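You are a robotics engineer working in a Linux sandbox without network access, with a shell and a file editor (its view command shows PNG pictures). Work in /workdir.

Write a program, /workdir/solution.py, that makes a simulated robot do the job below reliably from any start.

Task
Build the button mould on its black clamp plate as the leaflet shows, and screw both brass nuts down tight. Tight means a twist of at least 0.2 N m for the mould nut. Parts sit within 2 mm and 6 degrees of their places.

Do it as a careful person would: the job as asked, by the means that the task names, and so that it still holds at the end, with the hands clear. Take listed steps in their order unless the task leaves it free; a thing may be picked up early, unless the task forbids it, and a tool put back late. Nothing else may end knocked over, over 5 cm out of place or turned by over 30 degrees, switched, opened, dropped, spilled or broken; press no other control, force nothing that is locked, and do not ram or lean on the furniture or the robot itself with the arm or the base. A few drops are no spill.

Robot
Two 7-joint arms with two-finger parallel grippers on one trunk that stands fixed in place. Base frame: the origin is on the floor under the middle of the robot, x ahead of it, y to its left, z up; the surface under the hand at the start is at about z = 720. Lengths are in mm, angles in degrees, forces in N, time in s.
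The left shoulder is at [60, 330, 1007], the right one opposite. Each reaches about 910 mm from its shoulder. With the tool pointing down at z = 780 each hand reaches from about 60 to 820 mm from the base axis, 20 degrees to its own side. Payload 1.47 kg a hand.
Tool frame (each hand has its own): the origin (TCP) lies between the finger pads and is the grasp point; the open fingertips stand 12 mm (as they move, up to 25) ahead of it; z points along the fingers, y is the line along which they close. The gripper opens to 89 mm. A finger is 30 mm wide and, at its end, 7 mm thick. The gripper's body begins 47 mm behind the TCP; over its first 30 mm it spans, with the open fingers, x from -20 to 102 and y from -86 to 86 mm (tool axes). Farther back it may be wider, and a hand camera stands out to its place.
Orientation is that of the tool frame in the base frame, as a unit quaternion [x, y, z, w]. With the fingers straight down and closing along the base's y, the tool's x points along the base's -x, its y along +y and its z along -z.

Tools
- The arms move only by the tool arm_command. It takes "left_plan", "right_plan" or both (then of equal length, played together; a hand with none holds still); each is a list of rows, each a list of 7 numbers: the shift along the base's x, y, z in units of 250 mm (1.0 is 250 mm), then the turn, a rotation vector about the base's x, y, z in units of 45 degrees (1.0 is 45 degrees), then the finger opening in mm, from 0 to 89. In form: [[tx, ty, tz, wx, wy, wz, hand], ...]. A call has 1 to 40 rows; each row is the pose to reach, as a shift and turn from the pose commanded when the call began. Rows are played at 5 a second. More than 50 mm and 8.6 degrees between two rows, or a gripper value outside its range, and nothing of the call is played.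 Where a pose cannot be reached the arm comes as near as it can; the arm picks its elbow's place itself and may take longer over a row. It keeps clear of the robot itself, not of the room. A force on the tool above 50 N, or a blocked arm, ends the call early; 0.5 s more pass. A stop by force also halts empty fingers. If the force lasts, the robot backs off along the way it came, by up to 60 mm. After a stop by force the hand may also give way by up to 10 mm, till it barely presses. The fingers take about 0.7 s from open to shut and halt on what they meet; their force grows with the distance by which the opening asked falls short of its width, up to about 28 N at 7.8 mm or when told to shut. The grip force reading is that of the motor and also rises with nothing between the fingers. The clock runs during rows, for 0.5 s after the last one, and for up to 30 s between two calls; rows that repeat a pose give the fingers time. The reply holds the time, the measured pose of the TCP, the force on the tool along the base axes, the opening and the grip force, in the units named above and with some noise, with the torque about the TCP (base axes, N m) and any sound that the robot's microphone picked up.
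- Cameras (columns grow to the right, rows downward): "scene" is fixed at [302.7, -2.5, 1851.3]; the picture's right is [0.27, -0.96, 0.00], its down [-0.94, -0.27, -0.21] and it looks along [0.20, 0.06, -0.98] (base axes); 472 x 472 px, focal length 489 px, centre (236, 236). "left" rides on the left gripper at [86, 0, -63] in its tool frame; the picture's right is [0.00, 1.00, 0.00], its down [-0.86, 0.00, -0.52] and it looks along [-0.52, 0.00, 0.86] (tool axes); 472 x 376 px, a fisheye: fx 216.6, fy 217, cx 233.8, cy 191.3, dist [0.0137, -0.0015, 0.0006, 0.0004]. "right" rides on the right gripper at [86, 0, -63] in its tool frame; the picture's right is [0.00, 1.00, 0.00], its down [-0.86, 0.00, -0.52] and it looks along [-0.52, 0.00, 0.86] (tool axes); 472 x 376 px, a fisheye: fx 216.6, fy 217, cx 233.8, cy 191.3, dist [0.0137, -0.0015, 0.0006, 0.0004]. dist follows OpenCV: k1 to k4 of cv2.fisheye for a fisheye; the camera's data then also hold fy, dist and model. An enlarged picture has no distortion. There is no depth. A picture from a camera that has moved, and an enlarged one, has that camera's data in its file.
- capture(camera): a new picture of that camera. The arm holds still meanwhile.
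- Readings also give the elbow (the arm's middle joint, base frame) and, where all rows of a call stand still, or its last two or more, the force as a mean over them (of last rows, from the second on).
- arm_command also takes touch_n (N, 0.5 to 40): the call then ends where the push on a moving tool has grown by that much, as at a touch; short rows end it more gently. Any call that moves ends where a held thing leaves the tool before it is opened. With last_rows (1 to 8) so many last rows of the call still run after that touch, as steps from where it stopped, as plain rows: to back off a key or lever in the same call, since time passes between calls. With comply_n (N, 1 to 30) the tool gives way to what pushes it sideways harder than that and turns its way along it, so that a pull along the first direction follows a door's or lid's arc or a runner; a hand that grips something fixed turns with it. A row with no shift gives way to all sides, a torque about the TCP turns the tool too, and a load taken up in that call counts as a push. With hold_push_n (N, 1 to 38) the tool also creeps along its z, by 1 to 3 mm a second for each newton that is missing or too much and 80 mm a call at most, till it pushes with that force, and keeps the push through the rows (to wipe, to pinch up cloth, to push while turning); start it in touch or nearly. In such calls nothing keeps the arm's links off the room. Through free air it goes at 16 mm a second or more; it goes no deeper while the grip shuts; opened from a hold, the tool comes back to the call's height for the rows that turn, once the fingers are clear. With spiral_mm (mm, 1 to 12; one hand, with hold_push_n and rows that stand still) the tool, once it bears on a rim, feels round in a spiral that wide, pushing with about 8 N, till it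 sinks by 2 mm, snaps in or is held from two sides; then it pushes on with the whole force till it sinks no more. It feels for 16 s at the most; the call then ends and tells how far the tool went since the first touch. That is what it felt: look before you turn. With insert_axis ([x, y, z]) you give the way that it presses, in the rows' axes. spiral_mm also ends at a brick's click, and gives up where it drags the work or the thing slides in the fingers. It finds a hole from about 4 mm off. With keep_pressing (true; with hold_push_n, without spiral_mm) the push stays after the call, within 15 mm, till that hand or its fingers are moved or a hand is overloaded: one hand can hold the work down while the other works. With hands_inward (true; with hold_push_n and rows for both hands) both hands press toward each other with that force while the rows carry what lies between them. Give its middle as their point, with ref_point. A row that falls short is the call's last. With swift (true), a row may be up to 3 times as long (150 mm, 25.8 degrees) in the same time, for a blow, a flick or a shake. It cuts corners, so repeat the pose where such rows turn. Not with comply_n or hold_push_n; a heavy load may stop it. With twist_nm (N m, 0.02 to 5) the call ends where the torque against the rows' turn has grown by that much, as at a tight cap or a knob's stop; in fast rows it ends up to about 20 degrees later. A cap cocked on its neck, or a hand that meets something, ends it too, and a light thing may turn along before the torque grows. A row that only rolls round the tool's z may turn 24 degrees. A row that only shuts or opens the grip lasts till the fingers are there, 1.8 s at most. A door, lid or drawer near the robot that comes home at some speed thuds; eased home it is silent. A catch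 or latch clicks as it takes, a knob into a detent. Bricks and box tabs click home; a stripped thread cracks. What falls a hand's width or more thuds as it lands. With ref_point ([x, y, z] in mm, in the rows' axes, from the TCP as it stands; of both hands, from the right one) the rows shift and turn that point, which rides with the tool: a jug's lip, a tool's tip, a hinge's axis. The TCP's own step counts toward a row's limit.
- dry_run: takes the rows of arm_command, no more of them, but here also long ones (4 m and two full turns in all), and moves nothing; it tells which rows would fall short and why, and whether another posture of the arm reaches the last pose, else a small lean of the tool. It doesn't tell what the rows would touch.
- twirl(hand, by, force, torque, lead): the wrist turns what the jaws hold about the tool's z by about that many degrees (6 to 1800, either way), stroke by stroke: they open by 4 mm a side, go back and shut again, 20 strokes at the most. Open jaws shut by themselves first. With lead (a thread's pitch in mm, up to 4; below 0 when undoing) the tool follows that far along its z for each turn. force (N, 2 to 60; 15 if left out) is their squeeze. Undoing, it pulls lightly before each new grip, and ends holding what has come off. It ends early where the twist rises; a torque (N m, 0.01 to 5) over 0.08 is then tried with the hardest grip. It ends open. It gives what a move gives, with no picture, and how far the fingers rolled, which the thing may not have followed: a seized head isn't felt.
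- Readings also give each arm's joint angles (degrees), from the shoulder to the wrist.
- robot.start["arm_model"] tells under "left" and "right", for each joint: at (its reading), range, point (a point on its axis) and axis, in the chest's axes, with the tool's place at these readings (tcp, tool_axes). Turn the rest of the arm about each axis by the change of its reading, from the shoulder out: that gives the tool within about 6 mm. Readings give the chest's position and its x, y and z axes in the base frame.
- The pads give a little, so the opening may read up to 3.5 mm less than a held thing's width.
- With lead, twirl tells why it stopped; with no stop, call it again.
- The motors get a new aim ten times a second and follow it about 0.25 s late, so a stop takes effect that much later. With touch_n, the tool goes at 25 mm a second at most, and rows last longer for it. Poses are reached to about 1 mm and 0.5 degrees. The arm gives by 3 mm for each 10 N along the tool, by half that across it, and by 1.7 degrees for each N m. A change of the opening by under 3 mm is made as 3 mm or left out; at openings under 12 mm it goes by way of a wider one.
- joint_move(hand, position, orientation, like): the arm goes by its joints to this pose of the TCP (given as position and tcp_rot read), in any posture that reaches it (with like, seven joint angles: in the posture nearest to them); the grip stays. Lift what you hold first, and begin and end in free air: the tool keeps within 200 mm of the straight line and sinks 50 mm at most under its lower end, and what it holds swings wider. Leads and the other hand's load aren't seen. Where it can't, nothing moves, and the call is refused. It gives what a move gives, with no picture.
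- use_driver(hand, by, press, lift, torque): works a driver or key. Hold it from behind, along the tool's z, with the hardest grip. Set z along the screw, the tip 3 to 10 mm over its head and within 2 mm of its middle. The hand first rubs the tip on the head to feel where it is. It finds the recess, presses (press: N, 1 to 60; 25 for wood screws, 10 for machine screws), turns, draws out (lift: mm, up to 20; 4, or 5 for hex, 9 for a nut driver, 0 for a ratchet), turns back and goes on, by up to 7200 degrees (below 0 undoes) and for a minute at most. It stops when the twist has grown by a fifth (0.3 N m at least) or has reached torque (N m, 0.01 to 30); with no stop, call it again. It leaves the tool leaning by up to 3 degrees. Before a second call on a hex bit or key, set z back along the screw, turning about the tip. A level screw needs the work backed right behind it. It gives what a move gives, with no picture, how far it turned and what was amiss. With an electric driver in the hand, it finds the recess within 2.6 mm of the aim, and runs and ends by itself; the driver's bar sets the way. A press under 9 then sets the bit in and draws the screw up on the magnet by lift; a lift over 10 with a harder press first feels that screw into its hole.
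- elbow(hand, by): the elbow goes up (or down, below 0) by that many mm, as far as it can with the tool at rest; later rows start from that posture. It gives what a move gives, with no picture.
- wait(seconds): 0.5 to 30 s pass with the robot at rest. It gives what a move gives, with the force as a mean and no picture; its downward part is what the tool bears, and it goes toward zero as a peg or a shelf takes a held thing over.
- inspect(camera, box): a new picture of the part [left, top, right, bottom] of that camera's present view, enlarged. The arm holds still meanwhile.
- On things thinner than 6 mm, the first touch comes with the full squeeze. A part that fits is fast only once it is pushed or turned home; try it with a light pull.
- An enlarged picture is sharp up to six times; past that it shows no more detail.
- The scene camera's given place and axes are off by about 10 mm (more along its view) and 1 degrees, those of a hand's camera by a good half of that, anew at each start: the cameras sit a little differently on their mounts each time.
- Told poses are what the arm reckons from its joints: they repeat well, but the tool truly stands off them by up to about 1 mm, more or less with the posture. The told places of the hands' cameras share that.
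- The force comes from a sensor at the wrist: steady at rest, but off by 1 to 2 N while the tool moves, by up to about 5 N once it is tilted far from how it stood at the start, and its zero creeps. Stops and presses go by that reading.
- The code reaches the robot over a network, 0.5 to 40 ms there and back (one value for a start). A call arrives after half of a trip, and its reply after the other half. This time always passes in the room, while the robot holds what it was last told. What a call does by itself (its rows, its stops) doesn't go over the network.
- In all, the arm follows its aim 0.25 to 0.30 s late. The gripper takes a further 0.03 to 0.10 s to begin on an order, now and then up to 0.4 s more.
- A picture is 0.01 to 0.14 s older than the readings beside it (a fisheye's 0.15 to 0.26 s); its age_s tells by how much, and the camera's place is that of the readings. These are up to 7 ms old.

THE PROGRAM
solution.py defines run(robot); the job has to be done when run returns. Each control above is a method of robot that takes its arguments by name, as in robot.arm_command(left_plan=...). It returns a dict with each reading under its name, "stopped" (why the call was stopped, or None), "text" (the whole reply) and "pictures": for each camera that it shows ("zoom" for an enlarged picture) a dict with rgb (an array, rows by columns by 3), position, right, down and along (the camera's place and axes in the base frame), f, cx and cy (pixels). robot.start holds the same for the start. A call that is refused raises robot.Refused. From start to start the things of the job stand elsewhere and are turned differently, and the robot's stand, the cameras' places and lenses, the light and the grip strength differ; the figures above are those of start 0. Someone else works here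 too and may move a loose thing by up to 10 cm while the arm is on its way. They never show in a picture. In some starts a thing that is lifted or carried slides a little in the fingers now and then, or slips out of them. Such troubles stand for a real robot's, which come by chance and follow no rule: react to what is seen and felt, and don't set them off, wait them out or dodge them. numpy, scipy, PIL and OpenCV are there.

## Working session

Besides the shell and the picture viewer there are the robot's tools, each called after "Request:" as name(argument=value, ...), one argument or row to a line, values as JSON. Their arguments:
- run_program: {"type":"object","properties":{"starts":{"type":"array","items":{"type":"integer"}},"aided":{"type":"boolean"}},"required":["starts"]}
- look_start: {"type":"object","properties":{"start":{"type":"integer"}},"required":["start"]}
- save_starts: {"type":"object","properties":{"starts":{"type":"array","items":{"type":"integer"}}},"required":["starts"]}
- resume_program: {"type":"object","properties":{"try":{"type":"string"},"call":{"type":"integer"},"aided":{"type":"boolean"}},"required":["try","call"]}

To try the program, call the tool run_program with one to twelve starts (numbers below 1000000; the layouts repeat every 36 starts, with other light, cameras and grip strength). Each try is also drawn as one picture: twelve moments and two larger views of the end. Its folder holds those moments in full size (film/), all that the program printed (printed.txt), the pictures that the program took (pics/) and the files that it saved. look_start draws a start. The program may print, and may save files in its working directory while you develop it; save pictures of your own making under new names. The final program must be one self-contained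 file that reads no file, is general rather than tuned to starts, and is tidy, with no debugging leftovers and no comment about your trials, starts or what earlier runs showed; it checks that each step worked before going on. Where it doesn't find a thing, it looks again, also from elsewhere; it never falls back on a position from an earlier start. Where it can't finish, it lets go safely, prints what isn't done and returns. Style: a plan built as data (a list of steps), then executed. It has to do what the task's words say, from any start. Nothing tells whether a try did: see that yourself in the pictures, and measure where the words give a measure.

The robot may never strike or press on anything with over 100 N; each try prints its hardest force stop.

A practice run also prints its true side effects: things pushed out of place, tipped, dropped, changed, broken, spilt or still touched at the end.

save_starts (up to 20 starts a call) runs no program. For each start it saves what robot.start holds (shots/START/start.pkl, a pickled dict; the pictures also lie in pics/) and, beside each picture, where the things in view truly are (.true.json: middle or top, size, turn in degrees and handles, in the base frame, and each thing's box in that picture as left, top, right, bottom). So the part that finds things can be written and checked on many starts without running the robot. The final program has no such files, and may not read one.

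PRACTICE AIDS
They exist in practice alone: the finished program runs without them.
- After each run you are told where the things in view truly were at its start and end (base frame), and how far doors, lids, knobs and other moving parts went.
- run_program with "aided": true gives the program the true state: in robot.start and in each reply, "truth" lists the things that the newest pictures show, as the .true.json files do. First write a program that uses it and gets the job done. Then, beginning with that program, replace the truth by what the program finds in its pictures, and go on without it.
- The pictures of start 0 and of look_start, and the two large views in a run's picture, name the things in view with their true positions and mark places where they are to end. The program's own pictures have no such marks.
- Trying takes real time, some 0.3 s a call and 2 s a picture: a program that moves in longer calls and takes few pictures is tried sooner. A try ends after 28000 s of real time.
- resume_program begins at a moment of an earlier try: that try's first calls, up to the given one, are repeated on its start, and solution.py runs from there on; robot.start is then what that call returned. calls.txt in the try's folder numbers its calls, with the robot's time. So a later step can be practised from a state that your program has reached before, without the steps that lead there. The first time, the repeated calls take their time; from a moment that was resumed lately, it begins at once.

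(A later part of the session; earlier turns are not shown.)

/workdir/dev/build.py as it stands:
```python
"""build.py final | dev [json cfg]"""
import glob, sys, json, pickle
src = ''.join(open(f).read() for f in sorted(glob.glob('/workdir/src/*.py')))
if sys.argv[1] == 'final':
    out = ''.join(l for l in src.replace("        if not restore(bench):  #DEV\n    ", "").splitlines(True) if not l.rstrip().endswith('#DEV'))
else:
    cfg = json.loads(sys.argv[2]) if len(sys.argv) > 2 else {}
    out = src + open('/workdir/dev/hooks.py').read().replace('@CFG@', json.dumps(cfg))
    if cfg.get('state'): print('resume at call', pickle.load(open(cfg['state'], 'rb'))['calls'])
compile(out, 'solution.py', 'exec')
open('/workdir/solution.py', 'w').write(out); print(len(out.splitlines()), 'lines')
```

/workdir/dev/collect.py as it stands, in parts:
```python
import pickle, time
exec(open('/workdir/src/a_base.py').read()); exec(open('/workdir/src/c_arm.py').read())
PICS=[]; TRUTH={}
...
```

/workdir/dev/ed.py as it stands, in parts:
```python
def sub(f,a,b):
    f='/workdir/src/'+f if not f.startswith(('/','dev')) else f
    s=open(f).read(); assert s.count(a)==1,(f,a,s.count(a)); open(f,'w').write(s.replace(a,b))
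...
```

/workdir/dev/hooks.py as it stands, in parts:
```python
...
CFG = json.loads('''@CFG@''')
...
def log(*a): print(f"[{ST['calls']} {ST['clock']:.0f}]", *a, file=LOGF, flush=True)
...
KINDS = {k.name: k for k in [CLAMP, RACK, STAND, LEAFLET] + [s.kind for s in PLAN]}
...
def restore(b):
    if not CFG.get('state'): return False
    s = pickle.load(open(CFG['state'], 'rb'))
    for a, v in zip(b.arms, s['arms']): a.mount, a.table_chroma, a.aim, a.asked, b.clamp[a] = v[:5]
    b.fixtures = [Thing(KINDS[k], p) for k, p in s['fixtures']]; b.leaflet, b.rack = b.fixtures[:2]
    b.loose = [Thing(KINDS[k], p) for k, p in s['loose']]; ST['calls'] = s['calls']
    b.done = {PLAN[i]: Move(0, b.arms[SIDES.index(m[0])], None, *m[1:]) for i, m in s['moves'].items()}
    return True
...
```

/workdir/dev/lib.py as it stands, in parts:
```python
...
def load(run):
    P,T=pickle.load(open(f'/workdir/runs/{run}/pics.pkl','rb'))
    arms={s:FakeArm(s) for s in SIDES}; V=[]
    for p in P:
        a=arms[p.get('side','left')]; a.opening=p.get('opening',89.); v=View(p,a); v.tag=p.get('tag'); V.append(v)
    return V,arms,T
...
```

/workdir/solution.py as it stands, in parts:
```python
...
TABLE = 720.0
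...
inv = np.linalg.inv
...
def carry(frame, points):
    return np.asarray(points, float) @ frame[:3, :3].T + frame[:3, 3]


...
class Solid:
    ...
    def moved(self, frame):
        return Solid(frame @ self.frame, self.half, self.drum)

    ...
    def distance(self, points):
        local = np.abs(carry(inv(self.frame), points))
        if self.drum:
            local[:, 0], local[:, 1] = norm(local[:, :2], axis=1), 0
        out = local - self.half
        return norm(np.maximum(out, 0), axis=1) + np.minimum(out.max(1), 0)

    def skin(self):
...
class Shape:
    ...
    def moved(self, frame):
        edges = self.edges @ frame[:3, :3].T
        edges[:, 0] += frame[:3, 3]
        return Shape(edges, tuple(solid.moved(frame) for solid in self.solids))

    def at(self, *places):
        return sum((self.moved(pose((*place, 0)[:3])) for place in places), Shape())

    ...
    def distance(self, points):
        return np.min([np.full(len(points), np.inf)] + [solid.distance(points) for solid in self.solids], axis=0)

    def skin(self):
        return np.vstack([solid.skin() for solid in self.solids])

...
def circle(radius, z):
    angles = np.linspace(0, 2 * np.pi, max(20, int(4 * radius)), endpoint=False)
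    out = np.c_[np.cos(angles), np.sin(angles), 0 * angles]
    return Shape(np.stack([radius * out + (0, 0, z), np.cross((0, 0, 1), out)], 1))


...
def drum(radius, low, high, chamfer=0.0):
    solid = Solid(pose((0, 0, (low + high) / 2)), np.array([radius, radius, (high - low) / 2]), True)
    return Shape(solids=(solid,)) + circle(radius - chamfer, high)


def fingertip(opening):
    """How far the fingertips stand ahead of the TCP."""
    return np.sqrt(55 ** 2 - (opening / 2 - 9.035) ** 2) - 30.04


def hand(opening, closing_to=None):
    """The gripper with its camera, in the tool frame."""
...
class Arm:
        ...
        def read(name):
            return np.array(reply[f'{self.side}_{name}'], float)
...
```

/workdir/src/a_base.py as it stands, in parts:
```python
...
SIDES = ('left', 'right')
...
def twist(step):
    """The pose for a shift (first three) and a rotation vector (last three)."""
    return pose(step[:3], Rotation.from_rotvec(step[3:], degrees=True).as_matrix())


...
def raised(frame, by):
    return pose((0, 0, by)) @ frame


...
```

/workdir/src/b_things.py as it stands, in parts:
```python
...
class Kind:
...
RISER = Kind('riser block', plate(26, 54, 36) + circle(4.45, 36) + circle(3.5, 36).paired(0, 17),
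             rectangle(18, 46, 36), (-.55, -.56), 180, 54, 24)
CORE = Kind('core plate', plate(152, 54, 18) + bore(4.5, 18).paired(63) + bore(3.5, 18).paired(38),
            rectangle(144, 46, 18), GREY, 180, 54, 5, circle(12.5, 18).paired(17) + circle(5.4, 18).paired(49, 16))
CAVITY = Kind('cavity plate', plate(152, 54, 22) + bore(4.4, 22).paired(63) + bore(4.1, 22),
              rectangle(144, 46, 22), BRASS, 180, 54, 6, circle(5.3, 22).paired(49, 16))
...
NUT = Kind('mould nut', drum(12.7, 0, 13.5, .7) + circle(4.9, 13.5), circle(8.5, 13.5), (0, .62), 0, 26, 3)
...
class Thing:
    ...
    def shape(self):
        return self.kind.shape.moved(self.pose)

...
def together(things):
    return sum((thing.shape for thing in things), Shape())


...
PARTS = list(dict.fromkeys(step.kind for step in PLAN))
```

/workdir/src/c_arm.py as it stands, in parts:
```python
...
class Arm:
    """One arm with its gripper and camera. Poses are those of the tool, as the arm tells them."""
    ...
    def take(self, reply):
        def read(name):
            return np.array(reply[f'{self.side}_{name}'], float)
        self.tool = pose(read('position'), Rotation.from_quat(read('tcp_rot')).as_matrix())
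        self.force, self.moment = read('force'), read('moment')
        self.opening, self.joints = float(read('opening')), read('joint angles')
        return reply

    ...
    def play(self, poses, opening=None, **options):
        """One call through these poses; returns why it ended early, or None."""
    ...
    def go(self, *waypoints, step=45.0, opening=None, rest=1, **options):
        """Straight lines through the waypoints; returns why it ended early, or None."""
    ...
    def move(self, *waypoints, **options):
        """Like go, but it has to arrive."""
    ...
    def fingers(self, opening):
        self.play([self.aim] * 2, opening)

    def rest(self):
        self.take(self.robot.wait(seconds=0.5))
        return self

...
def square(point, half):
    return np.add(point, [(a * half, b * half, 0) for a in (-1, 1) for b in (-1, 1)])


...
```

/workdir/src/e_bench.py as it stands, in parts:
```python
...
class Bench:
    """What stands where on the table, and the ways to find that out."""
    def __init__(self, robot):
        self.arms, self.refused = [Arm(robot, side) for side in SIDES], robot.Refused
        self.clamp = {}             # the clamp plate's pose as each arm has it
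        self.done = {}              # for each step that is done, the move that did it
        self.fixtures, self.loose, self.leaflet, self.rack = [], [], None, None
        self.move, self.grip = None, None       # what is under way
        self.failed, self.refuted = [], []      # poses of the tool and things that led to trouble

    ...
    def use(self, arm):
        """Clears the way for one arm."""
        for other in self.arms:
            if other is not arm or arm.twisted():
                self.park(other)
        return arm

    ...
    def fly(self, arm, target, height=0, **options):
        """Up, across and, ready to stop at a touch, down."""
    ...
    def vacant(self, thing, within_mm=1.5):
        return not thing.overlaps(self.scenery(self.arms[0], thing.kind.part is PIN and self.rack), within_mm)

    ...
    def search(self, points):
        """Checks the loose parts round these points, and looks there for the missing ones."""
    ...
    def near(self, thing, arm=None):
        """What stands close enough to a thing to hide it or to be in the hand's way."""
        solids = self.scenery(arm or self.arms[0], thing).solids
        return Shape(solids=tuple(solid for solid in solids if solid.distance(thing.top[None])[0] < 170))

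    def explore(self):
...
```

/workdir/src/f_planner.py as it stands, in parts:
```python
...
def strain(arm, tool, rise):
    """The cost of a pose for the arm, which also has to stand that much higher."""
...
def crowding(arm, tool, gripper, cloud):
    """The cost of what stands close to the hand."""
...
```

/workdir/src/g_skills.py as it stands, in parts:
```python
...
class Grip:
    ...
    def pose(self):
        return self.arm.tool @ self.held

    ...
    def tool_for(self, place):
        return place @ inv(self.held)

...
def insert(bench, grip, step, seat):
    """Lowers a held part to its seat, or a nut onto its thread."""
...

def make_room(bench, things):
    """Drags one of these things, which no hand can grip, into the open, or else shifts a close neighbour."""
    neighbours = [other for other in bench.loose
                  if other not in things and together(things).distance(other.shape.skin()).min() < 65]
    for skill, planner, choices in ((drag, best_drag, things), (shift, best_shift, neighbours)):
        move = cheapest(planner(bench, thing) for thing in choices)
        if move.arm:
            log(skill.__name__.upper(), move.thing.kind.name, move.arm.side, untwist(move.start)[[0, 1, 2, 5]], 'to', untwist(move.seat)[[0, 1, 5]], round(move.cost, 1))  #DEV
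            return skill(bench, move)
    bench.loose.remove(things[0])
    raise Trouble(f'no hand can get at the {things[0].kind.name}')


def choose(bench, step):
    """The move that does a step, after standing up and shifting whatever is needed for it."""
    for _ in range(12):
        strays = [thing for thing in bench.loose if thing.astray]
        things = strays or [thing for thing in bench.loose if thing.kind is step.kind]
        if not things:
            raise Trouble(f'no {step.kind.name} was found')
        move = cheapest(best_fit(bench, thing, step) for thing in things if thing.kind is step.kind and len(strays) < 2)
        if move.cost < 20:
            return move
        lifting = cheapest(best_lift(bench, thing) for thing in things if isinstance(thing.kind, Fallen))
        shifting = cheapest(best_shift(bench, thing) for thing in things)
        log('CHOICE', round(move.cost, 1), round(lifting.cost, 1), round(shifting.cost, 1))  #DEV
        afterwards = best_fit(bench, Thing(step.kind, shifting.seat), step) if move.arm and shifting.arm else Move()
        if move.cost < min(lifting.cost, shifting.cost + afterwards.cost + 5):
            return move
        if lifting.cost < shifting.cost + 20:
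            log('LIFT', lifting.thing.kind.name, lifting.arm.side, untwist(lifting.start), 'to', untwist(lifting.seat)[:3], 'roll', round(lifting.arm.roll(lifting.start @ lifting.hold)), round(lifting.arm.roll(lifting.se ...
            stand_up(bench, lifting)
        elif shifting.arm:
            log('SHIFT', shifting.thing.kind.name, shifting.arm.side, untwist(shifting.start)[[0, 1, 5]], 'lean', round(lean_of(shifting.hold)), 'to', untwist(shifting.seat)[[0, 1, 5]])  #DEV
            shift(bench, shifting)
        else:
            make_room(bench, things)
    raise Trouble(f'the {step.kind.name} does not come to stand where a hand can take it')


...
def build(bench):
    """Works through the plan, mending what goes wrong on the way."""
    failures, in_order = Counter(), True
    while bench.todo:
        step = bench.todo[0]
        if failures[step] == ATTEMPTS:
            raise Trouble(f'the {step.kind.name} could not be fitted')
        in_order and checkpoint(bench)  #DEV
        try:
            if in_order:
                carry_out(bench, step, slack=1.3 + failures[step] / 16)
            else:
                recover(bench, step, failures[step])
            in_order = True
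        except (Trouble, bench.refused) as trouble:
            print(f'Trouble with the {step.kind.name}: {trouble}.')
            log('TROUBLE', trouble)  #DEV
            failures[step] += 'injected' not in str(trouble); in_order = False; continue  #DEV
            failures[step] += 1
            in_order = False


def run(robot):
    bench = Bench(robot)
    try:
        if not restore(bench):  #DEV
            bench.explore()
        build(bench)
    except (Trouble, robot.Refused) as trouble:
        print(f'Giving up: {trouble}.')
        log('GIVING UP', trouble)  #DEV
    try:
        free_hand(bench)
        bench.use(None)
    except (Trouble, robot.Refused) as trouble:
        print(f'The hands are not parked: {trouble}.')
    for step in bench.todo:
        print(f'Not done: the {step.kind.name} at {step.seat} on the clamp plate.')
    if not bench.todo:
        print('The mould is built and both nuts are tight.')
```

```bash
cd /workdir && cat dev/x5.py | head -30; sed -n 262,277p runs/037_start49/calls.txt | cut -c1-150; cut -c1-220 runs/037_start44/log.txt | grep -n -E "DROP|TROUBLE|close|stock|checkpoint|GIVING" | tail -32
```

```text
def exp(robot):
    b = Bench(robot); b.explore(); checkpoint(b)
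    def mine(part): return min((t for t in b.loose if t.kind.part is part), key=lambda t: (not t.astray, gap(t.pose, MIDDLE)))
    def dragged(t, force, yaw_off):
        arm = b.use(b.arms[int(t.pose[1, 3] < 0)]); walls = b.scenery(arm, t).skin()
        way = max((upright(0, 0, 0, a)[:3, 0] * 35 for a in range(0, 360, 30)), key=lambda w: min(t.shape.moved(pose(w * f)).distance(walls).min() * f for f in (.5, 1)))
        skin = t.shape.skin(); top = skin[:, 2].max(); p = skin[skin[:, 2] > top - 1].mean(0)
        axes = tool_axes(wrap(heading(way) + yaw_off, 180)); tool = pose((*p[:2], top) - fingertip(0) * axes[:, 2], axes)
        b.fly(arm, raised(tool, 5), opening=0)
        arm.go(raised(arm.aim, -12), step=1.3, touch_n=3, rest=0); z = arm.tool[2, 3] - tool[2, 3]
        s = arm.go(pose(way) @ arm.aim, step=4, hold_push_n=force); f = arm.force; arm.aim = arm.tool
        arm.move(raised(arm.aim, 20)); was = t.pose; b.loose.remove(t); old = list(b.loose); b.search([was[:3, 3] + way])
        new = [x for x in b.loose if x not in old and x.kind.part is t.kind.part]
        log('=== DRAG', t.kind.name, force, 'touch', round(z, 1), s, f, 'way', way[:2], 'moved', [((x.pose - was)[:2, 3], round(wrap(heading(x.pose[:, 0]) - heading(was[:, 0]), 180)), x.kind.name[:6]) for x in new])
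    for part, force in ((EJECTOR, 4), (EJECTOR, 8), (CAVITY, 6), (CAVITY, 12), (RING, 5), (NUT, 5), (SPRING, 3), (INSERT, 4)):
        try: dragged(mine(part), force, 90)
        except Exception as e: log('=== FAILED', traceback.format_exc()[-300:])
    for part in (PIN, SPRING, PILLAR):
        try:
            t = mine(part); m = best_shift(b, t); g = take(b, m); lift(g); tip = m.seat @ twist([0, 0, 0, 0, -55, 0]); tip = raised(tip, 9 + 8 * (part is not PIN))
            bring(b, g, tip); b.grip = None; m.arm.fingers(60); m.arm.move(raised(m.arm.aim, 40)); b.search([tip[:3, 3]])
            for yaw_off in (0, 90): dragged(mine(part), 4, yaw_off)
        except Exception as e: log('=== FAILED', traceback.format_exc()[-300:]); free_hand(b)
    b.use(None)
262 603.9 s arm_command
263 609.4 s arm_command
264 609.4 s inspect
265 610.5 s arm_command
266 612.5 s arm_command
267 613.7 s arm_command
268 615.8 s arm_command
269 628.8 s arm_command
270 632.1 s arm_command
271 632.1 s inspect
272 632.1 s inspect
273 632.2 s inspect
274 632.2 s inspect
275 632.2 s capture
276 642.1 s arm_command
277 646.1 s arm_command
337:[680 1333] DROP at [610.79  53.02 872.5 ] opening 0.0
338:[680 1333] TROUBLE the right hand did not get there (injected drop)
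353:[699 1384]    close fallen cavity plate 0.09 0.24 [596.  43. 807.] 151 true [([592.0, 47.0, 809.0], 38)]
354:[705 1420]    close fallen cavity plate 0.1 0.12 [613.  43. 815.] 90 true [([592.0, 47.0, 809.0], 38)]
355:[705 1420] stock 4 of 5 gone [] new []
357:[746 1472] stock 4 of 5 gone [] new []
358:[746 1472] TROUBLE no cavity plate was found
360:[798 1573]    close none cavity plate [644.94  20.21 736.81] true [([592.0, 47.0, 809.0], 38)]
361:[804 1599]    close fallen cavity plate 0.3 0.2 [735. 146. 811.] 110 true []
362:[804 1599] stock 4 of 5 gone [] new []
363:[804 1599] TROUBLE no cavity plate was found
365:[857 1691]    close fallen cavity plate 0.09 0.44 [653.  59. 812.] 93 true [([592.0, 47.0, 809.0], 38)]
366:[863 1728]    close none cavity plate [653.77   4.9  734.  ] true []
367:[869 1744]    close none cavity plate [648.09 117.29 734.  ] true []
368:[875 1768]    close fallen cavity plate 0.14 0.18 [587.   3. 812.] 89 true [([592.0, 47.0, 809.0], 38)]
369:[875 1768] stock 4 of 5 gone [] new []
370:[875 1768] TROUBLE no cavity plate was found
372:[923 1861]    close none cavity plate [676.22 136.78 730.33] true []
373:[923 1861] stock 4 of 5 gone [] new []
374:[923 1861] TROUBLE no cavity plate was found
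376:[975 1942]    close none cavity plate [649.64 -28.49 720.  ] true []
377:[982 1960]    close none cavity plate [655.64  61.33 734.  ] true [([592.0, 47.0, 809.0], 38)]
378:[988 1978]    close none cavity plate [645.42  21.   736.72] true [([592.0, 47.0, 809.0], 38)]
379:[994 2001]    close fallen cavity plate 0.3 0.3 [705. 124. 809.] 69 true []
380:[994 2001] stock 4 of 5 gone [] new []
381:[994 2001] TROUBLE no cavity plate was found
383:[1044 2094]    close none cavity plate [636.78  82.34 788.  ] true [([592.0, 47.0, 809.0], 38)]
384:[1050 2126]    close none cavity plate [650.16 124.93 734.  ] true []
385:[1056 2144]    close fallen cavity plate 0.24 0.18 [598.   3. 810.] 90 true [([592.0, 47.0, 809.0], 38)]
386:[1056 2144] stock 4 of 5 gone [] new []
387:[1056 2144] TROUBLE no cavity plate was found
388:[1056 2144] GIVING UP the cavity plate could not be fitted
```

```bash
cd /workdir && cat > dev/x6.py <<'EOF'
def exp(robot):
    b = Bench(robot); restore(b)
    s = pickle.load(open(CFG['stock'], 'rb')); ST['calls'] = CFG['call']
    b.loose = [Thing(KINDS[k], p) for k, p in s['old']]
    for a in b.arms: a.aim, a.asked = a.tool, a.opening
    ST['truth'] = [{}]
    if CFG.get('recover'):
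        b.search([np.array([*CFG['at'], 720.])])
    build(b); b.use(None)
EOF
sed -n 338,353p runs/037_start44/log.txt | cut -c1-200; ls runs/037_start44 | grep -E "state|stock" | tr '\n' ' '
python dev/build.py dev '{"state":"/workdir/runs/037_start49/state_01.pkl","stock":"/workdir/runs/037_start49/stock_0275.pkl","call":275,"at":[843,123],"recover":1,"exp":"/workdir/dev/x6.py","stop":3}'
```

```text
[680 1333] TROUBLE the right hand did not get there (injected drop)
[686 1339]   check 0 [ 0.2   2.35 -1.17  0.19 -0.74  0.11] 0.54
[686 1339]   check 4 [-0.19  2.44  0.18 -0.    0.29  0.03] 0.51
[686 1339]   check 8 [ 0.12  0.01  9.72 -0.32 -0.89 -0.  ] 0.31
[686 1339]   check 12 [ 0.08 -0.26 11.63 -0.01 -0.87 -0.05] 0.31
[686 1339]   check 16 [ 0.01 -1.76 18.11  0.75 -0.92  0.16] 0.38
[686 1339]   check 20 [-0.5  -2.03 19.68  0.8   0.33  0.39] 0.39
[686 1339]   check 24 [-1.08 -1.91 21.49  0.23  1.92  0.07] 0.38
[686 1339]   check 28 [-0.22 -0.45 27.64  0.49 -0.69  0.39] 0.34
[686 1339]   check 32 [-0.29  0.19 31.66  0.23 -0.77  0.49] 0.33
[686 1339]   check 36 [-0.98  0.59 34.13  0.24  1.    0.23] 0.33
[686 1339] REVIEW cavity plate False False
[693 1347] TRUTH [('cavity plate', [592.0, 47.0, 809.0], 134.0, 38)]
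[693 1347]   rated [('fallen cavity plate', 0.27, 0.48, 613, 37, 788, -137), ('fallen cavity plate', 0.14, 0.58, 594, 57, 788, 133), ('fallen cavity plate', 0.14, 0.58, 608, 41, 788, 132), ('fallen ca
[699 1384]    marks 0.21
[699 1384]    close fallen cavity plate 0.09 0.24 [596.  43. 807.] 151 true [([592.0, 47.0, 809.0], 38)]
state_00.pkl state_01.pkl state_02.pkl state_03.pkl state_04.pkl state_05.pkl state_06.pkl state_07.pkl state_08.pkl state_09.pkl state_10.pkl state_11.pkl state_12.pkl state_13.pkl stock_0118.pkl stock_0146.pkl stock_0174.pkl stock_0197.pkl stock_0241.pkl stock_0269.pkl stock_0435.pkl stock_0469.pkl stock_0492.pkl stock_0515.pkl stock_0538.pkl stock_0693.pkl stock_0746.pkl stock_0791.pkl stock_0848.pkl stock_0916.pkl stock_0969.pkl stock_1037.pkl resume at call 97
2046 lines
```

Request:
resume_program(
  try="037_start49",
  call=275,
  aided=true,
)

```text
start 49: the program ran to its end; ended at 818 s after 104 calls; force stops 0; side effects: none; picture: runs/038_start49/film.png
truly, at the start (base frame, mm): ejector plate middle [444.0, 206.0, 725.0], turned 91.0 degrees; retainer plate middle [611.0, 422.0, 725.0], turned -51.0 degrees; core plate middle [651.0, 261.0, 729.0], turned -75.0 degrees; cavity plate middle [684.0, -107.0, 731.0], turned -21.0 degrees; riser block middle [558.0, 216.0, 738.0], turned -165.0 degrees; ejector pin middle [785.0, 132.0, 754.0], turned -90.0 degrees; return spring middle [529.0, 159.0, 728.0], turned 153.0 degrees; core insert middle [561.0, 25.0, 730.0], turned 130.0 degrees; guide pillar middle [731.0, 54.0, 738.0], turned -131.0 degrees; riser block middle [777.0, 309.0, 738.0], turned 81.0 degrees; ejector pin middle [785.0, 84.0, 754.0], turned -90.0 degrees; return spring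 middle [540.0, -202.0, 728.0], turned 9.0 degrees; core insert middle [734.0, -212.0, 730.0], turned -10.0 degrees; guide pillar middle [566.0, -119.0, 738.0], turned -169.0 degrees; sprue bush middle [553.0, 118.0, 737.0], turned -44.0 degrees; locating ring middle [628.0, -255.0, 725.0], turned 84.0 degrees
truly, at the end (base frame, mm): ejector plate middle [660.0, 50.0, 739.0], turned 90.0 degrees; retainer plate middle [611.0, 422.0, 725.0], turned -51.0 degrees; core plate middle [651.0, 261.0, 729.0], turned -75.0 degrees; cavity plate middle [684.0, -107.0, 731.0], turned -21.0 degrees; riser block middle [558.0, 216.0, 738.0], turned -165.0 degrees; ejector pin middle [660.0, 33.0, 770.0], turned 3.0 degrees; return spring middle [529.0, 159.0, 728.0], turned 153.0 degrees; core insert middle [561.0, 25.0, 730.0], turned 130.0 degrees; guide pillar middle [731.0, 54.0, 738.0], turned -131.0 degrees; riser block middle [777.0, 309.0, 738.0], turned 81.0 degrees; ejector pin middle [661.0, 67.0, 770.0], turned -119.0 degrees; return spring middle [540.0, -202.0, 728.0], turned 9.0 degrees; core insert middle [734.0, -212.0, 730.0], turned -10.0 degrees; guide pillar middle [566.0, -119.0, 738.0], turned -169.0 degrees; sprue bush middle [553.0, 118.0, 737.0], turned -44.0 degrees; locating ring middle [628.0, -255.0, 725.0], turned 84.0 degrees
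EXC SystemError('dev stop')
```

```bash
cd /workdir && cut -c1-190 runs/038_start49/log.txt
```

```text
[281 639]   rated [('fallen ejector pin', 0.38, 0.63, 844, 122, 720, 72), ('fallen ejector pin', 0.38, 0.43, 844, 123, 720, -110), ('ejector pin', 0.6, 0.34, 787, 85, 724, 90), ('ejector pin
[287 656]    close fallen ejector pin 0.37 0.66 [843. 123. 725.] 93 true [([843.0, 123.0, 724.0], 93)]
[287 656] stock 17 of 17 gone [] new [('fallen ejector pin', 843, 123, 720, 70)]
[287 656] checkpoint 1 real 411 cpu 16
[287 656] CHOICE inf inf 19.7
[287 656] SHIFT fallen ejector pin left [842.97 122.54  70.3 ] lean 30 to [430.  45.  60.]
[289 665]   overhead [-0.11 -0.97  1.78] 0.7
[292 673]   hover [ 0.3   1.28 -0.12] 0.75
[294 676]   shut 3.5 [ 0.48 -0.05 -0.41  0.09  0.07  0.24] [-1.   2.1  0.3] [-0.2  -0.17 -0.06]
[295 676]   noted [ 0.19 -0.54  0.   -0.   -0.   -1.78]  3.5 truth [ 0.15  0.35 -0.81] tilt 93
[299 687]   in hand [-0.13  0.37 -0.65  0.45  0.14  0.2 ] (4, 0, 0, 0.72) 3.8 truth [-0.11  0.23  0.05] tilt 94
[301 690]     set down [ 0.47 -0.38 -4.46] [-0.7  1.3 -0.9]
[309 701] stock 17 of 17 gone [] new []
[309 701] CHOICE inf 0.0 0.3
[309 701] LIFT fallen ejector pin right [429.08  43.84 720.     0.     0.    62.19] to [434.44  73.81 750.01] roll 14 -89
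[312 711]   overhead [ 0.06 -0.51 -0.18] 0.73
[315 719]   hover [0.57 0.89 0.11] 0.91
[317 722]   shut 5.9 [ 0.33  0.12 -0.04 -0.11  0.04 -0.06] [0.3 2.  0.9] [-0.21  0.    0.11]
[318 722]   noted [-0.75 -0.09  0.    0.    0.   -0.07]  5.9 truth [ 2.03 -0.54  0.7 ] tilt 93
[322 734]   in hand [-0.29 -0.01  0.02  0.    0.09  0.01] (0, 0, 0, 0.98) 5.9 truth [2.79 0.47 0.18] tilt 0
[324 738]     set down [ 0.41  0.4  -2.59] [1.4 0.4 0.8]
[334 752] stock 17 of 17 gone [] new []
[334 752] STEP ejector pin (17, 0, 20) left 0.6 [444.85 -30.95 720.   -45.05] lean 0 hold [ 0.    0.   66.63] yaw at seat -45
[336 755]   overhead [-0.11  0.36  0.  ] 1.0
[339 760]   hover [0.04 0.17 0.  ] 0.97
[341 765]   shut 5.9 [0.07 0.04 0.43 0.   0.   0.13] [ 0.1  0.4 -0.4] [-0.06  0.    0.02]
[342 765]   noted [-0.03 -0.1   0.   -0.    0.    0.  ]  5.9 truth [-0.47  0.39  0.27] tilt 0
[345 769]   mould [ 0.24  0.11 -0.06] 1.0 at point [-0.09  0.24]
[348 776]   in hand [ 0.03 -0.08  0.02 -0.   -0.02  0.  ] (0, 0, 0, 1.0) 5.9 truth [ 0.19  0.36 -0.36] tilt 0
[350 779]     down [ 0.65 -0.12  0.41] [-1.7  1.6  4.4] [-0.06  0.09  0.02]
[351 779]   in hand [-0.09  0.03 -0.04  0.    0.08 -0.  ] (0, 0, 0, 1.0) 5.9 truth [ 0.28  0.77 -0.11] tilt 0
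[351 779]     lowered [ 0.41  0.23  0.37 -0.15  0.12 -0.05]
[356 785]   check 0 [ 0.75  0.35  0.83 -0.05  0.03 -0.  ] 1.0
[356 785] checkpoint 2 real 519 cpu 27
[356 785] STEP ejector pin (-17, 0, 20) left 0.6 [429.96  74.79 720.   -29.98] lean 0 hold [ 0.    0.   66.63] yaw at seat -45
[358 788]   overhead [-0.03  0.45 -0.  ] 1.0
[361 794]   hover [-0.22  0.03  0.  ] 0.91
[363 798]   shut 5.9 [0.61 0.03 0.23 0.25 0.05 0.04] [ 0.1  0.7 -0.3] [-0.1   0.    0.02]
[364 798]   noted [ 0.23  0.11 -0.   -0.   -0.    0.  ]  5.9 truth [-0.15 -0.29  0.14] tilt 0
[367 802]   mould [ 0.02 -0.32 -0.34] 0.91 at point [0.22 0.02]
[370 808]   in hand [-0.03 -0.03 -0.06  0.    0.03  0.  ] (0, 0, 0, 1.0) 5.9 truth [ 0.02  0.71 -0.9 ] tilt 0
[372 812]     down [0.45 0.   0.25] [-1.6  1.4  3.9] [-0.02  0.08  0.02]
[373 812]   in hand [ 0.01 -0.    0.02 -0.   -0.01  0.  ] (0, 0, 0, 1.0) 5.9 truth [ 0.23  0.91 -0.02] tilt 0
[373 812]     lowered [ 0.36  0.08  0.27 -0.21 -0.04  0.13]
[378 818]   check 0 [ 0.23  0.27  0.28  0.04  0.18 -0.  ] 1.0
[378 818] checkpoint 3 real 548 cpu 28
[378 818] Traceback (most recent call last):
  File "solution.py", line 1998, in run
    if CFG.get('exp'): exec(open(CFG['exp']).read(), globals()); exp(Spy(robot))
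                                                                 ~~~^^^^^^^^^^^^
  File "<string>", line 9, in exp
  File "solution.py", line 1869, in build
    in_order and checkpoint(bench)  #DEV
                 ~~~~~~~~~~^^^^^^^
  File "solution.py", line 1955, in checkpoint
    if n >= CFG.get('stop', 99): raise SystemError('dev stop')
                                 ^^^^^^^^^^^^^^^^^^^^^^^^^^^^^
SystemError: dev stop

[378 818] end real 548 cpu 28
```

```bash
cd /workdir && cp -r src /tmp/src_bak_2340 && python dev/build.py final && awk 'length > 120 {print FILENAME": "FNR": "length}' solution.py; awk 'length > 120' solution.py; python - <<'EOF'
import ast, re, collections
src = open('solution.py').read(); t = ast.parse(src)
names = collections.Counter(re.findall(r'[A-Za-z_]\w*', src))
defs = set()
for n in ast.walk(t):
    if isinstance(n, (ast.FunctionDef, ast.ClassDef)): defs.add(n.name)
    if isinstance(n, ast.Name) and isinstance(n.ctx, ast.Store): defs.add(n.id)
    if isinstance(n, ast.Attribute) and isinstance(n.ctx, ast.Store): defs.add(n.attr)
    if isinstance(n, ast.arg): defs.add(n.arg)
print('once', [d for d in defs if names[d] < 2])
for f in ast.walk(t):
    if isinstance(f, ast.FunctionDef):
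        st = {n.id for n in ast.walk(f) if isinstance(n, ast.Name) and isinstance(n.ctx, ast.Store)} | {a.arg for a in f.args.args}
        ld = {n.id for n in ast.walk(f) if isinstance(n, ast.Name) and isinstance(n.ctx, ast.Load)}
        u = st - ld - {'_', 'self'}
        if u: print(f.name, u)
print([k for k in ('force', 'moment') if len(re.findall(r'\.' + k + r'\b', src)) < 2])
EOF
grep -l Traceback runs/0[23]*/log.txt | while read f; do echo $f $(grep -E "^[A-Za-z.]*(Error|error)" $f | sort | uniq | head -2); done | grep -v "dev stop"
```

```text
1869 lines
solution.py: 327: 125
solution.py: 871: 122
solution.py: 889: 123
solution.py: 1146: 123
solution.py: 1299: 127
solution.py: 1427: 129
solution.py: 1444: 121
solution.py: 1457: 126
solution.py: 1490: 123
solution.py: 1648: 124
INSERT = Kind('core insert', drum(12, 0, 8) + circle(12, 0) + drum(9, 8, 20, 1) + circle(3.9, 20).at((0, 0, 0), (0, 0, -20)),
    points, spread = thing.shape.edges[::3, 0], [radius, radius, 0, 0, 0, thing.kind.yaw_step * bool(thing.kind.symmetry)]
        tries = [Thing(thing.kind, pose(shift) @ thing.pose) for shift in (np.zeros(3), *square(np.zeros(3), 0.7 * reach))]
            if self.vacant(thing, thing.give) and min(skin[:, 2].min() - TABLE, self.near(thing).distance(skin).min()) < 4:
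    return (max(0, 35 - spare) / 8) ** 2 + 30 * tool[2, 1] ** 2 + (((roll - 88) / 30) ** 2 if lean > 35 else (roll / 100) ** 4)
        tool = pose((*point[:2], under[:, 2].max(initial=0)) - fingertip(0) * axes[:, 2] + 15 * np.sign(lean) * axes[:, 0], axes)
        return np.logical_or.accumulate([thing.shape.moved(step).distance(walls).min(initial=0) < least for step in way])
                cost = max(cost, *(strain(arm, step @ tool, 40) + crowding(arm, step @ tool, hand(0), cloud) for step in way))
        hang = max(self.tool_for(end)[2, 3] - carry(end, self.kind.shape.skin())[:, 2].min() for end in (self.pose, place))
    arm.go(move.seat @ inv(move.start) @ arm.aim, step=4, hold_push_n=4 + thing.kind.part.size / 10, insert_axis=[0, 0, -1])
once ['__post_init__', 'run', '__add__']
['force']
runs/020_start2/log.txt
runs/032_start1/log.txt AttributeError: 'NoneType' object has no attribute 'kind'
runs/032_start4/log.txt AttributeError: 'NoneType' object has no attribute 'kind'
```

```bash
cd /workdir && cat dev/ed.py && python - <<'EOF'
import sys; sys.path.insert(0, 'dev')
from ed import sub
sub('b_things.py', """INSERT = Kind('core insert', drum(12, 0, 8) + circle(12, 0) + drum(9, 8, 20, 1) + circle(3.9, 20).at((0, 0, 0), (0, 0, -20)),
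""", """INSERT = Kind('core insert', drum(12, 0, 8) + circle(12, 0) + drum(9, 8, 20, 1) + circle(3.9, 20) + circle(3.9, 0),
""")
sub('d_vision.py', """    points, spread = thing.shape.edges[::3, 0], [radius, radius, 0, 0, 0, thing.kind.yaw_step * bool(thing.kind.symmetry)]
""", """    points = thing.shape.edges[::3, 0]
    spread = [radius, radius, 0, 0, 0, thing.kind.yaw_step * bool(thing.kind.symmetry)]
""")
sub('d_vision.py', """        tries = [Thing(thing.kind, pose(shift) @ thing.pose) for shift in (np.zeros(3), *square(np.zeros(3), 0.7 * reach))]
""", """        shifts = (np.zeros(3), *square(np.zeros(3), 0.7 * reach))
        tries = [Thing(thing.kind, pose(shift) @ thing.pose) for shift in shifts]
""")
sub('e_bench.py', """            if self.vacant(thing, thing.give) and min(skin[:, 2].min() - TABLE, self.near(thing).distance(skin).min()) < 4:
""", """            hovering = min(skin[:, 2].min() - TABLE, self.near(thing).distance(skin).min())
            if self.vacant(thing, thing.give) and hovering < 4:
""")
sub('f_planner.py', """    return (max(0, 35 - spare) / 8) ** 2 + 30 * tool[2, 1] ** 2 + (((roll - 88) / 30) ** 2 if lean > 35 else (roll / 100) ** 4)
""", """    wrist = ((roll - 88) / 30) ** 2 if lean > 35 else (roll / 100) ** 4
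    return (max(0, 35 - spare) / 8) ** 2 + 30 * tool[2, 1] ** 2 + wrist
""")
sub('f_planner.py', """        tool = pose((*point[:2], under[:, 2].max(initial=0)) - fingertip(0) * axes[:, 2] + 15 * np.sign(lean) * axes[:, 0], axes)
""", """        point[2] = under[:, 2].max(initial=0)
        tool = pose(point - fingertip(0) * axes[:, 2] + 15 * np.sign(lean) * axes[:, 0], axes)
""")
sub('f_planner.py', """        return np.logical_or.accumulate([thing.shape.moved(step).distance(walls).min(initial=0) < least for step in way])
""", """        return np.minimum.accumulate([thing.shape.moved(step).distance(walls).min(initial=0) for step in way]) < least
""")
sub('f_planner.py', """                cost = max(cost, *(strain(arm, step @ tool, 40) + crowding(arm, step @ tool, hand(0), cloud) for step in way))
""", """                cost = max(cost, *(strain(arm, step @ tool, 40) + crowding(arm, step @ tool, hand(0), cloud)
                                   for step in way))
""")
sub('g_skills.py', """        hang = max(self.tool_for(end)[2, 3] - carry(end, self.kind.shape.skin())[:, 2].min() for end in (self.pose, place))
""", """        hang = max(self.tool_for(end)[2, 3] - carry(end, self.kind.skin)[:, 2].min() for end in (self.pose, place))
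""")
sub('g_skills.py', """    arm.go(move.seat @ inv(move.start) @ arm.aim, step=4, hold_push_n=4 + thing.kind.part.size / 10, insert_axis=[0, 0, -1])
""", """    arm.go(move.seat @ inv(move.start) @ arm.aim, step=4,
           hold_push_n=4 + thing.kind.part.size / 10, insert_axis=[0, 0, -1])
""")
sub('c_arm.py', """        self.force, self.moment = read('force'), read('moment')
        self.opening, self.joints = float(read('opening')), read('joint angles')
""", """        self.opening, self.joints, self.moment = float(read('opening')), read('joint angles'), read('moment')
        self.force = read('force')  #DEV
""")
sub('g_skills.py', '''def make_room(bench, things):
    """Drags one of these things, which no hand can grip, into the open, or else shifts a close neighbour."""
    neighbours = [other for other in bench.loose
                  if other not in things and together(things).distance(other.shape.skin()).min() < 65]
    for skill, planner, choices in ((drag, best_drag, things), (shift, best_shift, neighbours)):
''', '''def make_room(bench, things, turn):
    """By turns drags one of these things, which no hand can grip, into the open, and shifts a close neighbour."""
    neighbours = [other for other in bench.loose
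                  if other not in things and together(things).distance(other.shape.skin()).min() < 65]
    ways = [(drag, best_drag, things), (shift, best_shift, neighbours)]
    for skill, planner, choices in reversed(ways) if turn % 2 else ways:
''')
sub('g_skills.py', """    for _ in range(12):
        strays""", """    for turn in range(12):
        strays""")
sub('g_skills.py', "            make_room(bench, things)\n", "            make_room(bench, things, turn)\n")
EOF
python dev/build.py final && awk 'length > 120' solution.py; cat runs/020_start2/log.txt | tail -5
```

```text
def sub(f,a,b):
    f='/workdir/src/'+f if not f.startswith(('/','dev')) else f
    s=open(f).read(); assert s.count(a)==1,(f,a,s.count(a)); open(f,'w').write(s.replace(a,b))
def cut(f,a,b,new):
    f='/workdir/src/'+f if not f.startswith(('/','dev')) else f
    s=open(f).read(); i=s.index(a); j=s.index(b,i+1) if b else len(s); open(f,'w').write(s[:i]+new+s[j:])
1876 lines
  File "solution.py", line 1382, in build
    raise Trouble(f'the {step.kind.name} could not be fitted')
<run_path>.Trouble: the guide pillar could not be fitted

[1527 3072] end real 1746 cpu 416
```

```bash
cd /workdir && grep -l -E "tighten|twirl" dev/*.py; grep -h -E "tighten|twirl" runs/035_start4[167]/log.txt | cut -c1-260; tail -3 runs/028_start15/printed.txt; ls runs | sed 's/_start.*//' | uniq | tr '\n' ' '
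```

```text
dev/q5.py
dev/x2.py
[466 877]   twirl 1080.0 7 None [609.8  62.3 842.3] -165.8 38.4
[467 937]   twirl 900.0 6 None [610.3  62.  839.9] -166.0 38.4
[468 969]     !stopped twirl the twist at the wrist rose to the torque asked for
[468 969]   twirl 172.0 4 the twist at the wrist rose to the torque asked for [610.3  61.9 840. ] -1.0 38.4
[496 997]   tighten -0.01 [ 0.    0.02  0.1   0.12  0.14  0.15  0.16  0.21  0.23  0.24  0.24  0.18  0.24  0.16  0.2   0.09  0.12 -0.03  0.08  0.2   0.22  0.22  0.26  0.14]
[521 1095]   twirl 1080.0 7 None [609.9 -63.3 841.9] 168.1 38.8
[522 1155]   twirl 900.0 6 None [610.1 -63.4 838.8] 167.2 38.8
[523 1180]     !stopped twirl the twist at the wrist rose to the torque asked for
[523 1180]   twirl 132.0 3 the twist at the wrist rose to the torque asked for [610.  -63.9 838.5] 108.7 39.5
[551 1212]   tighten 0.007 [ 0.    0.14  0.12  0.22  0.23  0.24  0.22  0.2   0.23  0.    0.1   0.05  0.09 -0.02  0.11  0.19  0.29  0.23  0.18  0.16  0.15  0.11  0.05 -0.04]
[482 882]   twirl 1080.0 7 None [610.  113.6 842.4] -169.3 38.4
[483 942]   twirl 900.0 6 None [609.6 113.5 839.9] -170.8 38.4
[484 965]     !stopped twirl the twist at the wrist rose to the torque asked for
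[484 965]   twirl 133.0 3 the twist at the wrist rose to the torque asked for [610.  113.4 839.9] -111.8 38.4
[507 991]   tighten -0.01 [0.   0.09 0.14 0.1  0.16 0.18 0.24 0.19 0.32 0.2  0.14 0.16 0.12 0.02 0.04 0.   0.08 0.16 0.31]
[532 1094]   twirl 1070.0 7 None [610.4 -12.3 844.4] 161.4 38.4
[533 1154]   twirl 900.0 6 None [610.2 -12.7 841. ] 161.5 38.4
[534 1186]     !stopped twirl the twist at the wrist rose to the torque asked for
[534 1186]   twirl 183.0 4 the twist at the wrist rose to the torque asked for [609.9 -12.9 841. ] 2.6 38.4
[559 1210]   tighten -0.02 [ 0.    0.06  0.08  0.09  0.16  0.13  0.15  0.19  0.18  0.29  0.2   0.21  0.15  0.12  0.06  0.05  0.02 -0.02  0.11  0.21  0.31]
[713 1439]   twirl 1080.0 7 None [610.  -36.9 841.3] -160.7 38.4
[714 1498]   twirl 900.0 6 None [609.9 -37.1 838.1] -161.1 38.4
[715 1530]     !stopped twirl the twist at the wrist rose to the torque asked for
[715 1530]   twirl 183.0 4 the twist at the wrist rose to the torque asked for [610.1 -37.  837.7] 4.3 38.4
[743 1558]   tighten -0.01 [ 0.   -0.02  0.05  0.07  0.12  0.09  0.14  0.13  0.16  0.14  0.18  0.26  0.13  0.16  0.17  0.1   0.1   0.07  0.02  0.01  0.18  0.25  0.21  0.19]
[768 1657]   twirl 1100.0 7 None [ 610.7 -162.6  843. ] 175.6 38.9
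[769 1716]   twirl 900.0 6 None [ 610.1 -162.3  840.7] 175.6 39.5
[770 1740]     !stopped twirl the twist at the wrist rose to the torque asked for
[770 1740]   twirl 133.0 3 the twist at the wrist rose to the torque asked for [ 610.1 -162.7  839.9] 111.1 38.4
[799 1772]   tighten 0.023 [ 0.    0.09  0.15  0.14  0.1   0.09 -0.01  0.07  0.1   0.15  0.18  0.22  0.2   0.21  0.2   0.22  0.22  0.16  0.13  0.03 -0.01 -0.04  0.13  0.2 ]
[801 1784]     !stopped twirl the twist at the wrist rose to the torque asked for
[801 1784]   twirl 0.0 2 the twist at the wrist rose to the torque asked for [ 610.5 -162.8  837.7] 20.5 38.4
[829 1813]   tighten 0.03 [ 0.   -0.04  0.08  0.16  0.25  0.15  0.22  0.2   0.11  0.08  0.   -0.03  0.05  0.13  0.21  0.16  0.1   0.18  0.07  0.11  0.05  0.    0.04  0.19]
[831 1826]     !stopped twirl the twist at the wrist rose to the torque asked for
[831 1826]   twirl 0.0 2 the twist at the wrist rose to the torque asked for [ 610.6 -163.1  837.9] 20.7 38.4
[859 1855]   tighten 0.04 [ 0.    0.04  0.05  0.12  0.3   0.18  0.24  0.19  0.12  0.06  0.05  0.04  0.03  0.07  0.22  0.18  0.24  0.17  0.16  0.12  0.1   0.05 -0.01  0.12]
The mould is built and both nuts are tight.
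002 003 004 005 006 007 008 009 010 011 012 013 014 015 016 017 018 019 020 021 022 023 024 025 026 027 028 029 030 031 032 033 034 035 036 037 038 
```

```bash
cd /workdir && cat dev/x2.py; for d in runs/0*; do if grep -q "x2.py" $d/solution.py 2>/dev/null; then echo $d; cut -c1-330 $d/log.txt | tail -22; fi; done | head -70; grep -h -A1 "twirl" runs/035_start41/raw.txt | cut -c1-900 | sed -n 1,12p
```

```text
def nut_yaw(arm, tool):
    t = arm.robot.capture(camera=arm.side).get('truth') or []
    t = [x for x in t if 'nut' in x['name']]
    t = [x for x in t if norm(np.array(x.get('centre', x.get('top')))[:2] - tool[:2, 3]) < 8]
    return t and (t[0].get('yaw'), t[0].get('centre'))
NUTS = []
def screw_down(arm, tool):
    NUTS.append(1)
    for _ in range(5):
        reply = arm.take(arm.robot.twirl(hand=arm.side, by=1800, force=15, torque=0.07, lead=PITCH))
        arm.aim, arm.asked = arm.tool, arm.opening
        if reply['stopped']: break
    log('X seat', nut_yaw(arm, tool))
    def turn(a): return tool @ twist([0, 0, 0, 0, 0, a])
    def stroke(step, **k):
        arm.move(turn(-35)); arm.fingers(0)
        s = arm.play([turn(a) for a in np.arange(-35 + step, 36, step)], **k)
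        at = untwist(inv(tool) @ arm.tool)[5]
        arm.aim = turn(at); arm.fingers(35)
        log('X stroke', step, k, bool(s), round(at + 35, 1), nut_yaw(arm, tool))
    def static():
        arm.move(turn(-35)); idle = np.mean([arm.rest().moment[2] for _ in range(10)]); arm.fingers(0)
        for a in np.arange(-32, 10, 3):
            arm.play([turn(a)] * 2); m = [arm.moment[2] - idle] + [arm.rest().moment[2] - idle for _ in range(5)]
            log('X  static', a + 35, round(np.mean(m), 3), np.array(m), arm.opening, nut_yaw(arm, tool))
        arm.fingers(35)
    def tw(**k):
        arm.move(turn(0))
        reply = arm.take(arm.robot.twirl(hand=arm.side, **k)); arm.aim, arm.asked = arm.tool, arm.opening
        log('X twirl', k, reply['fingers rolled'], reply['strokes'], reply['stopped'], nut_yaw(arm, tool))
    if len(NUTS) == 1:
        static()
        for t in (0.2, 0.25, 0.3, 0.35): stroke(2, twist_nm=t)
        stroke(8); stroke(23); stroke(23)
        tw(by=90, force=60, torque=1.0)
    else:
        for t in (0.12, 0.16, 0.2, 0.24, 0.28, 0.32): stroke(2, twist_nm=t)
        tw(by=90, force=60, torque=0.25); tw(by=90, force=60, torque=0.3); tw(by=90, force=60, torque=0.4)
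        stroke(23); stroke(23)
def exp(robot):
    global PLAN
    full = PLAN
    b = Bench(robot); b.explore()
    b.todo = [s for s in PLAN if s.kind in (RISER, CORE, CAVITY, NUT)] + [s for s in PLAN if s.kind not in (RISER, CORE, CAVITY, NUT)]
    for _ in range(6):
        step = b.todo[0]; build(b, step); b.mould += step.kind.shape.moved(pose(step.seat)); b.todo.pop(0)
runs/023_start2
[376 836]     !stopped twirl the twist at the wrist rose to the torque asked for
[377 836] X seat []
[380 840]     !stopped arm_command stopped in row 3 (right hand): the torque grew by the amount asked; the commanded pose is now the measured one
[382 842] X stroke 2 {'twist_nm': 0.12} True 2.5 []
[385 846]     !stopped arm_command stopped in row 3 (right hand): the torque grew by the amount asked; the commanded pose is now the measured one
[387 847] X stroke 2 {'twist_nm': 0.16} True 4.4 []
[390 850]     !stopped arm_command stopped in row 3 (right hand): the torque grew by the amount asked; the commanded pose is now the measured one
[392 851] X stroke 2 {'twist_nm': 0.2} True 2.8 []
[395 855]     !stopped arm_command stopped in row 3 (right hand): the torque grew by the amount asked; the commanded pose is now the measured one
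[397 856] X stroke 2 {'twist_nm': 0.24} True 2.5 []
[400 860]     !stopped arm_command stopped in row 5 (right hand): the torque grew by the amount asked; the commanded pose is now the measured one
[402 862] X stroke 2 {'twist_nm': 0.28} True 8.2 []
[405 867]     !stopped arm_command stopped in row 6 (right hand): the torque grew by the amount asked; the commanded pose is now the measured one
[407 868] X stroke 2 {'twist_nm': 0.32} True 10.3 []
[409 884]     !stopped twirl the twist at the wrist rose to the torque asked for
[410 884] X twirl {'by': 90, 'force': 60, 'torque': 0.25} 35.0 2 the twist at the wrist rose to the torque asked for []
[413 904] X twirl {'by': 90, 'force': 60, 'torque': 0.3} 90.0 3 None []
[416 926] X twirl {'by': 90, 'force': 60, 'torque': 0.4} 90.0 2 None []
[421 933] X stroke 23 {} False 69.0 []
[426 939] X stroke 23 {} False 68.8 []
[431 945]   check 0 [-0.03  0.05 -0.08  0.32  0.17 -0.  ] 0.99
[431 945] end real 786 cpu 57
runs/023_start5
[365 829]     !stopped twirl the twist at the wrist rose to the torque asked for
[366 829] X seat []
[369 836]     !stopped arm_command stopped in row 2 (right hand): the torque grew by the amount asked; the commanded pose is now the measured one
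[371 837] X stroke 2 {'twist_nm': 0.12} True 0.6 []
[374 840]     !stopped arm_command stopped in row 2 (right hand): the torque grew by the amount asked; the commanded pose is now the measured one
[376 841] X stroke 2 {'twist_nm': 0.16} True 0.6 []
[379 845]     !stopped arm_command stopped in row 3 (right hand): the torque grew by the amount asked; the commanded pose is now the measured one
[381 846] X stroke 2 {'twist_nm': 0.2} True 3.5 []
[384 850]     !stopped arm_command stopped in row 5 (right hand): the torque grew by the amount asked; the commanded pose is now the measured one
[386 851] X stroke 2 {'twist_nm': 0.24} True 7.7 []
[389 855]     !stopped arm_command stopped in row 6 (right hand): the torque grew by the amount asked; the commanded pose is now the measured one
[391 856] X stroke 2 {'twist_nm': 0.28} True 10.4 []
[394 862]     !stopped arm_command stopped in row 8 (right hand): the torque grew by the amount asked; the commanded pose is now the measured one
[396 863] X stroke 2 {'twist_nm': 0.32} True 14.1 []
[398 889]     !stopped twirl the twist at the wrist rose to the torque asked for
[399 889] X twirl {'by': 90, 'force': 60, 'torque': 0.25} 59.0 4 the twist at the wrist rose to the torque asked for []
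[402 900] X twirl {'by': 90, 'force': 60, 'torque': 0.3} 90.0 2 None []
[405 912] X twirl {'by': 90, 'force': 60, 'torque': 0.4} 90.0 2 None []
[410 920] X stroke 23 {} False 69.5 []
[415 926] X stroke 23 {} False 68.9 []
[420 931]   check 0 [-0.24  0.25 -0.36  0.3   0.18  0.  ] 1.0
[420 931] end real 770 cpu 58
466 twirl clock: 876.6
left_position: [609.8, 62.3, 842.3]
--
467 twirl clock: 936.8
left_position: [610.3, 62.0, 839.9]
--
468 twirl clock: 969.1
left_position: [610.3, 61.9, 840.0]
--
521 twirl clock: 1095.2
left_position: [460.0, 459.7, 980.0]
--
```

```bash
cd /workdir && python - <<'EOF'
import sys; sys.path.insert(0, 'dev')
from ed import sub
sub('e_bench.py', """        self.arms, self.refused = [Arm(robot, side) for side in SIDES], robot.Refused
""", """        self.arms = [Arm(robot, side) for side in SIDES]
        self.mishaps = (Trouble, robot.Refused, ValueError, LookupError, cv2.error)    # the last three: useless pictures
""")
sub('g_skills.py', "        except (Trouble, bench.refused) as trouble:\n", "        except bench.mishaps as trouble:\n")
sub('g_skills.py', """    except (Trouble, robot.Refused) as trouble:
        print(f'Giving up""", """    except bench.mishaps as trouble:
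        print(f'Giving up""")
sub('g_skills.py', """    except (Trouble, robot.Refused) as trouble:
        print(f'The hands""", """    except bench.mishaps as trouble:
        print(f'The hands""")
sub('g_skills.py', "            log('TROUBLE', trouble)  #DEV\n", "            log('TROUBLE', trouble); isinstance(trouble, Trouble) or log(traceback.format_exc())  #DEV\n")
EOF
cat > dev/x7.py <<'EOF'
def exp(robot):
    global PLAN, PARTS, screw_down
    b = Bench(robot); b.explore(); tools = []; sd = screw_down
    def screw_down(arm, tool): tools.append((arm, tool)); sd(arm, tool)
    PLAN = [s for s in PLAN if s.kind in (RISER, CORE, CAVITY, NUT)]; PARTS = [RISER, CORE, CAVITY, NUT]
    build(b)
    for arm, tool in tools[-2:]:
        b.use(arm)
        def turn(a): return tool @ twist([0, 0, 0, 0, 0, a])
        b.fly(arm, turn(20), opening=35); idle = np.mean([arm.rest().moment[2] for _ in range(8)]); arm.fingers(0); out = []
        for a in np.arange(19, -12, -1.0):
            arm.play([turn(a)] * 2); m = [arm.rest().moment[2] - idle for _ in range(3)]; out.append(np.mean(m))
        log('X undo', round(idle, 3), np.array(out), 'sd', round(np.std(m), 3))
        arm.fingers(35); arm.move(raised(arm.aim, 40))
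    b.use(None)
EOF
python dev/build.py dev '{"exp":"/workdir/dev/x7.py"}'
```

```text
2055 lines
```

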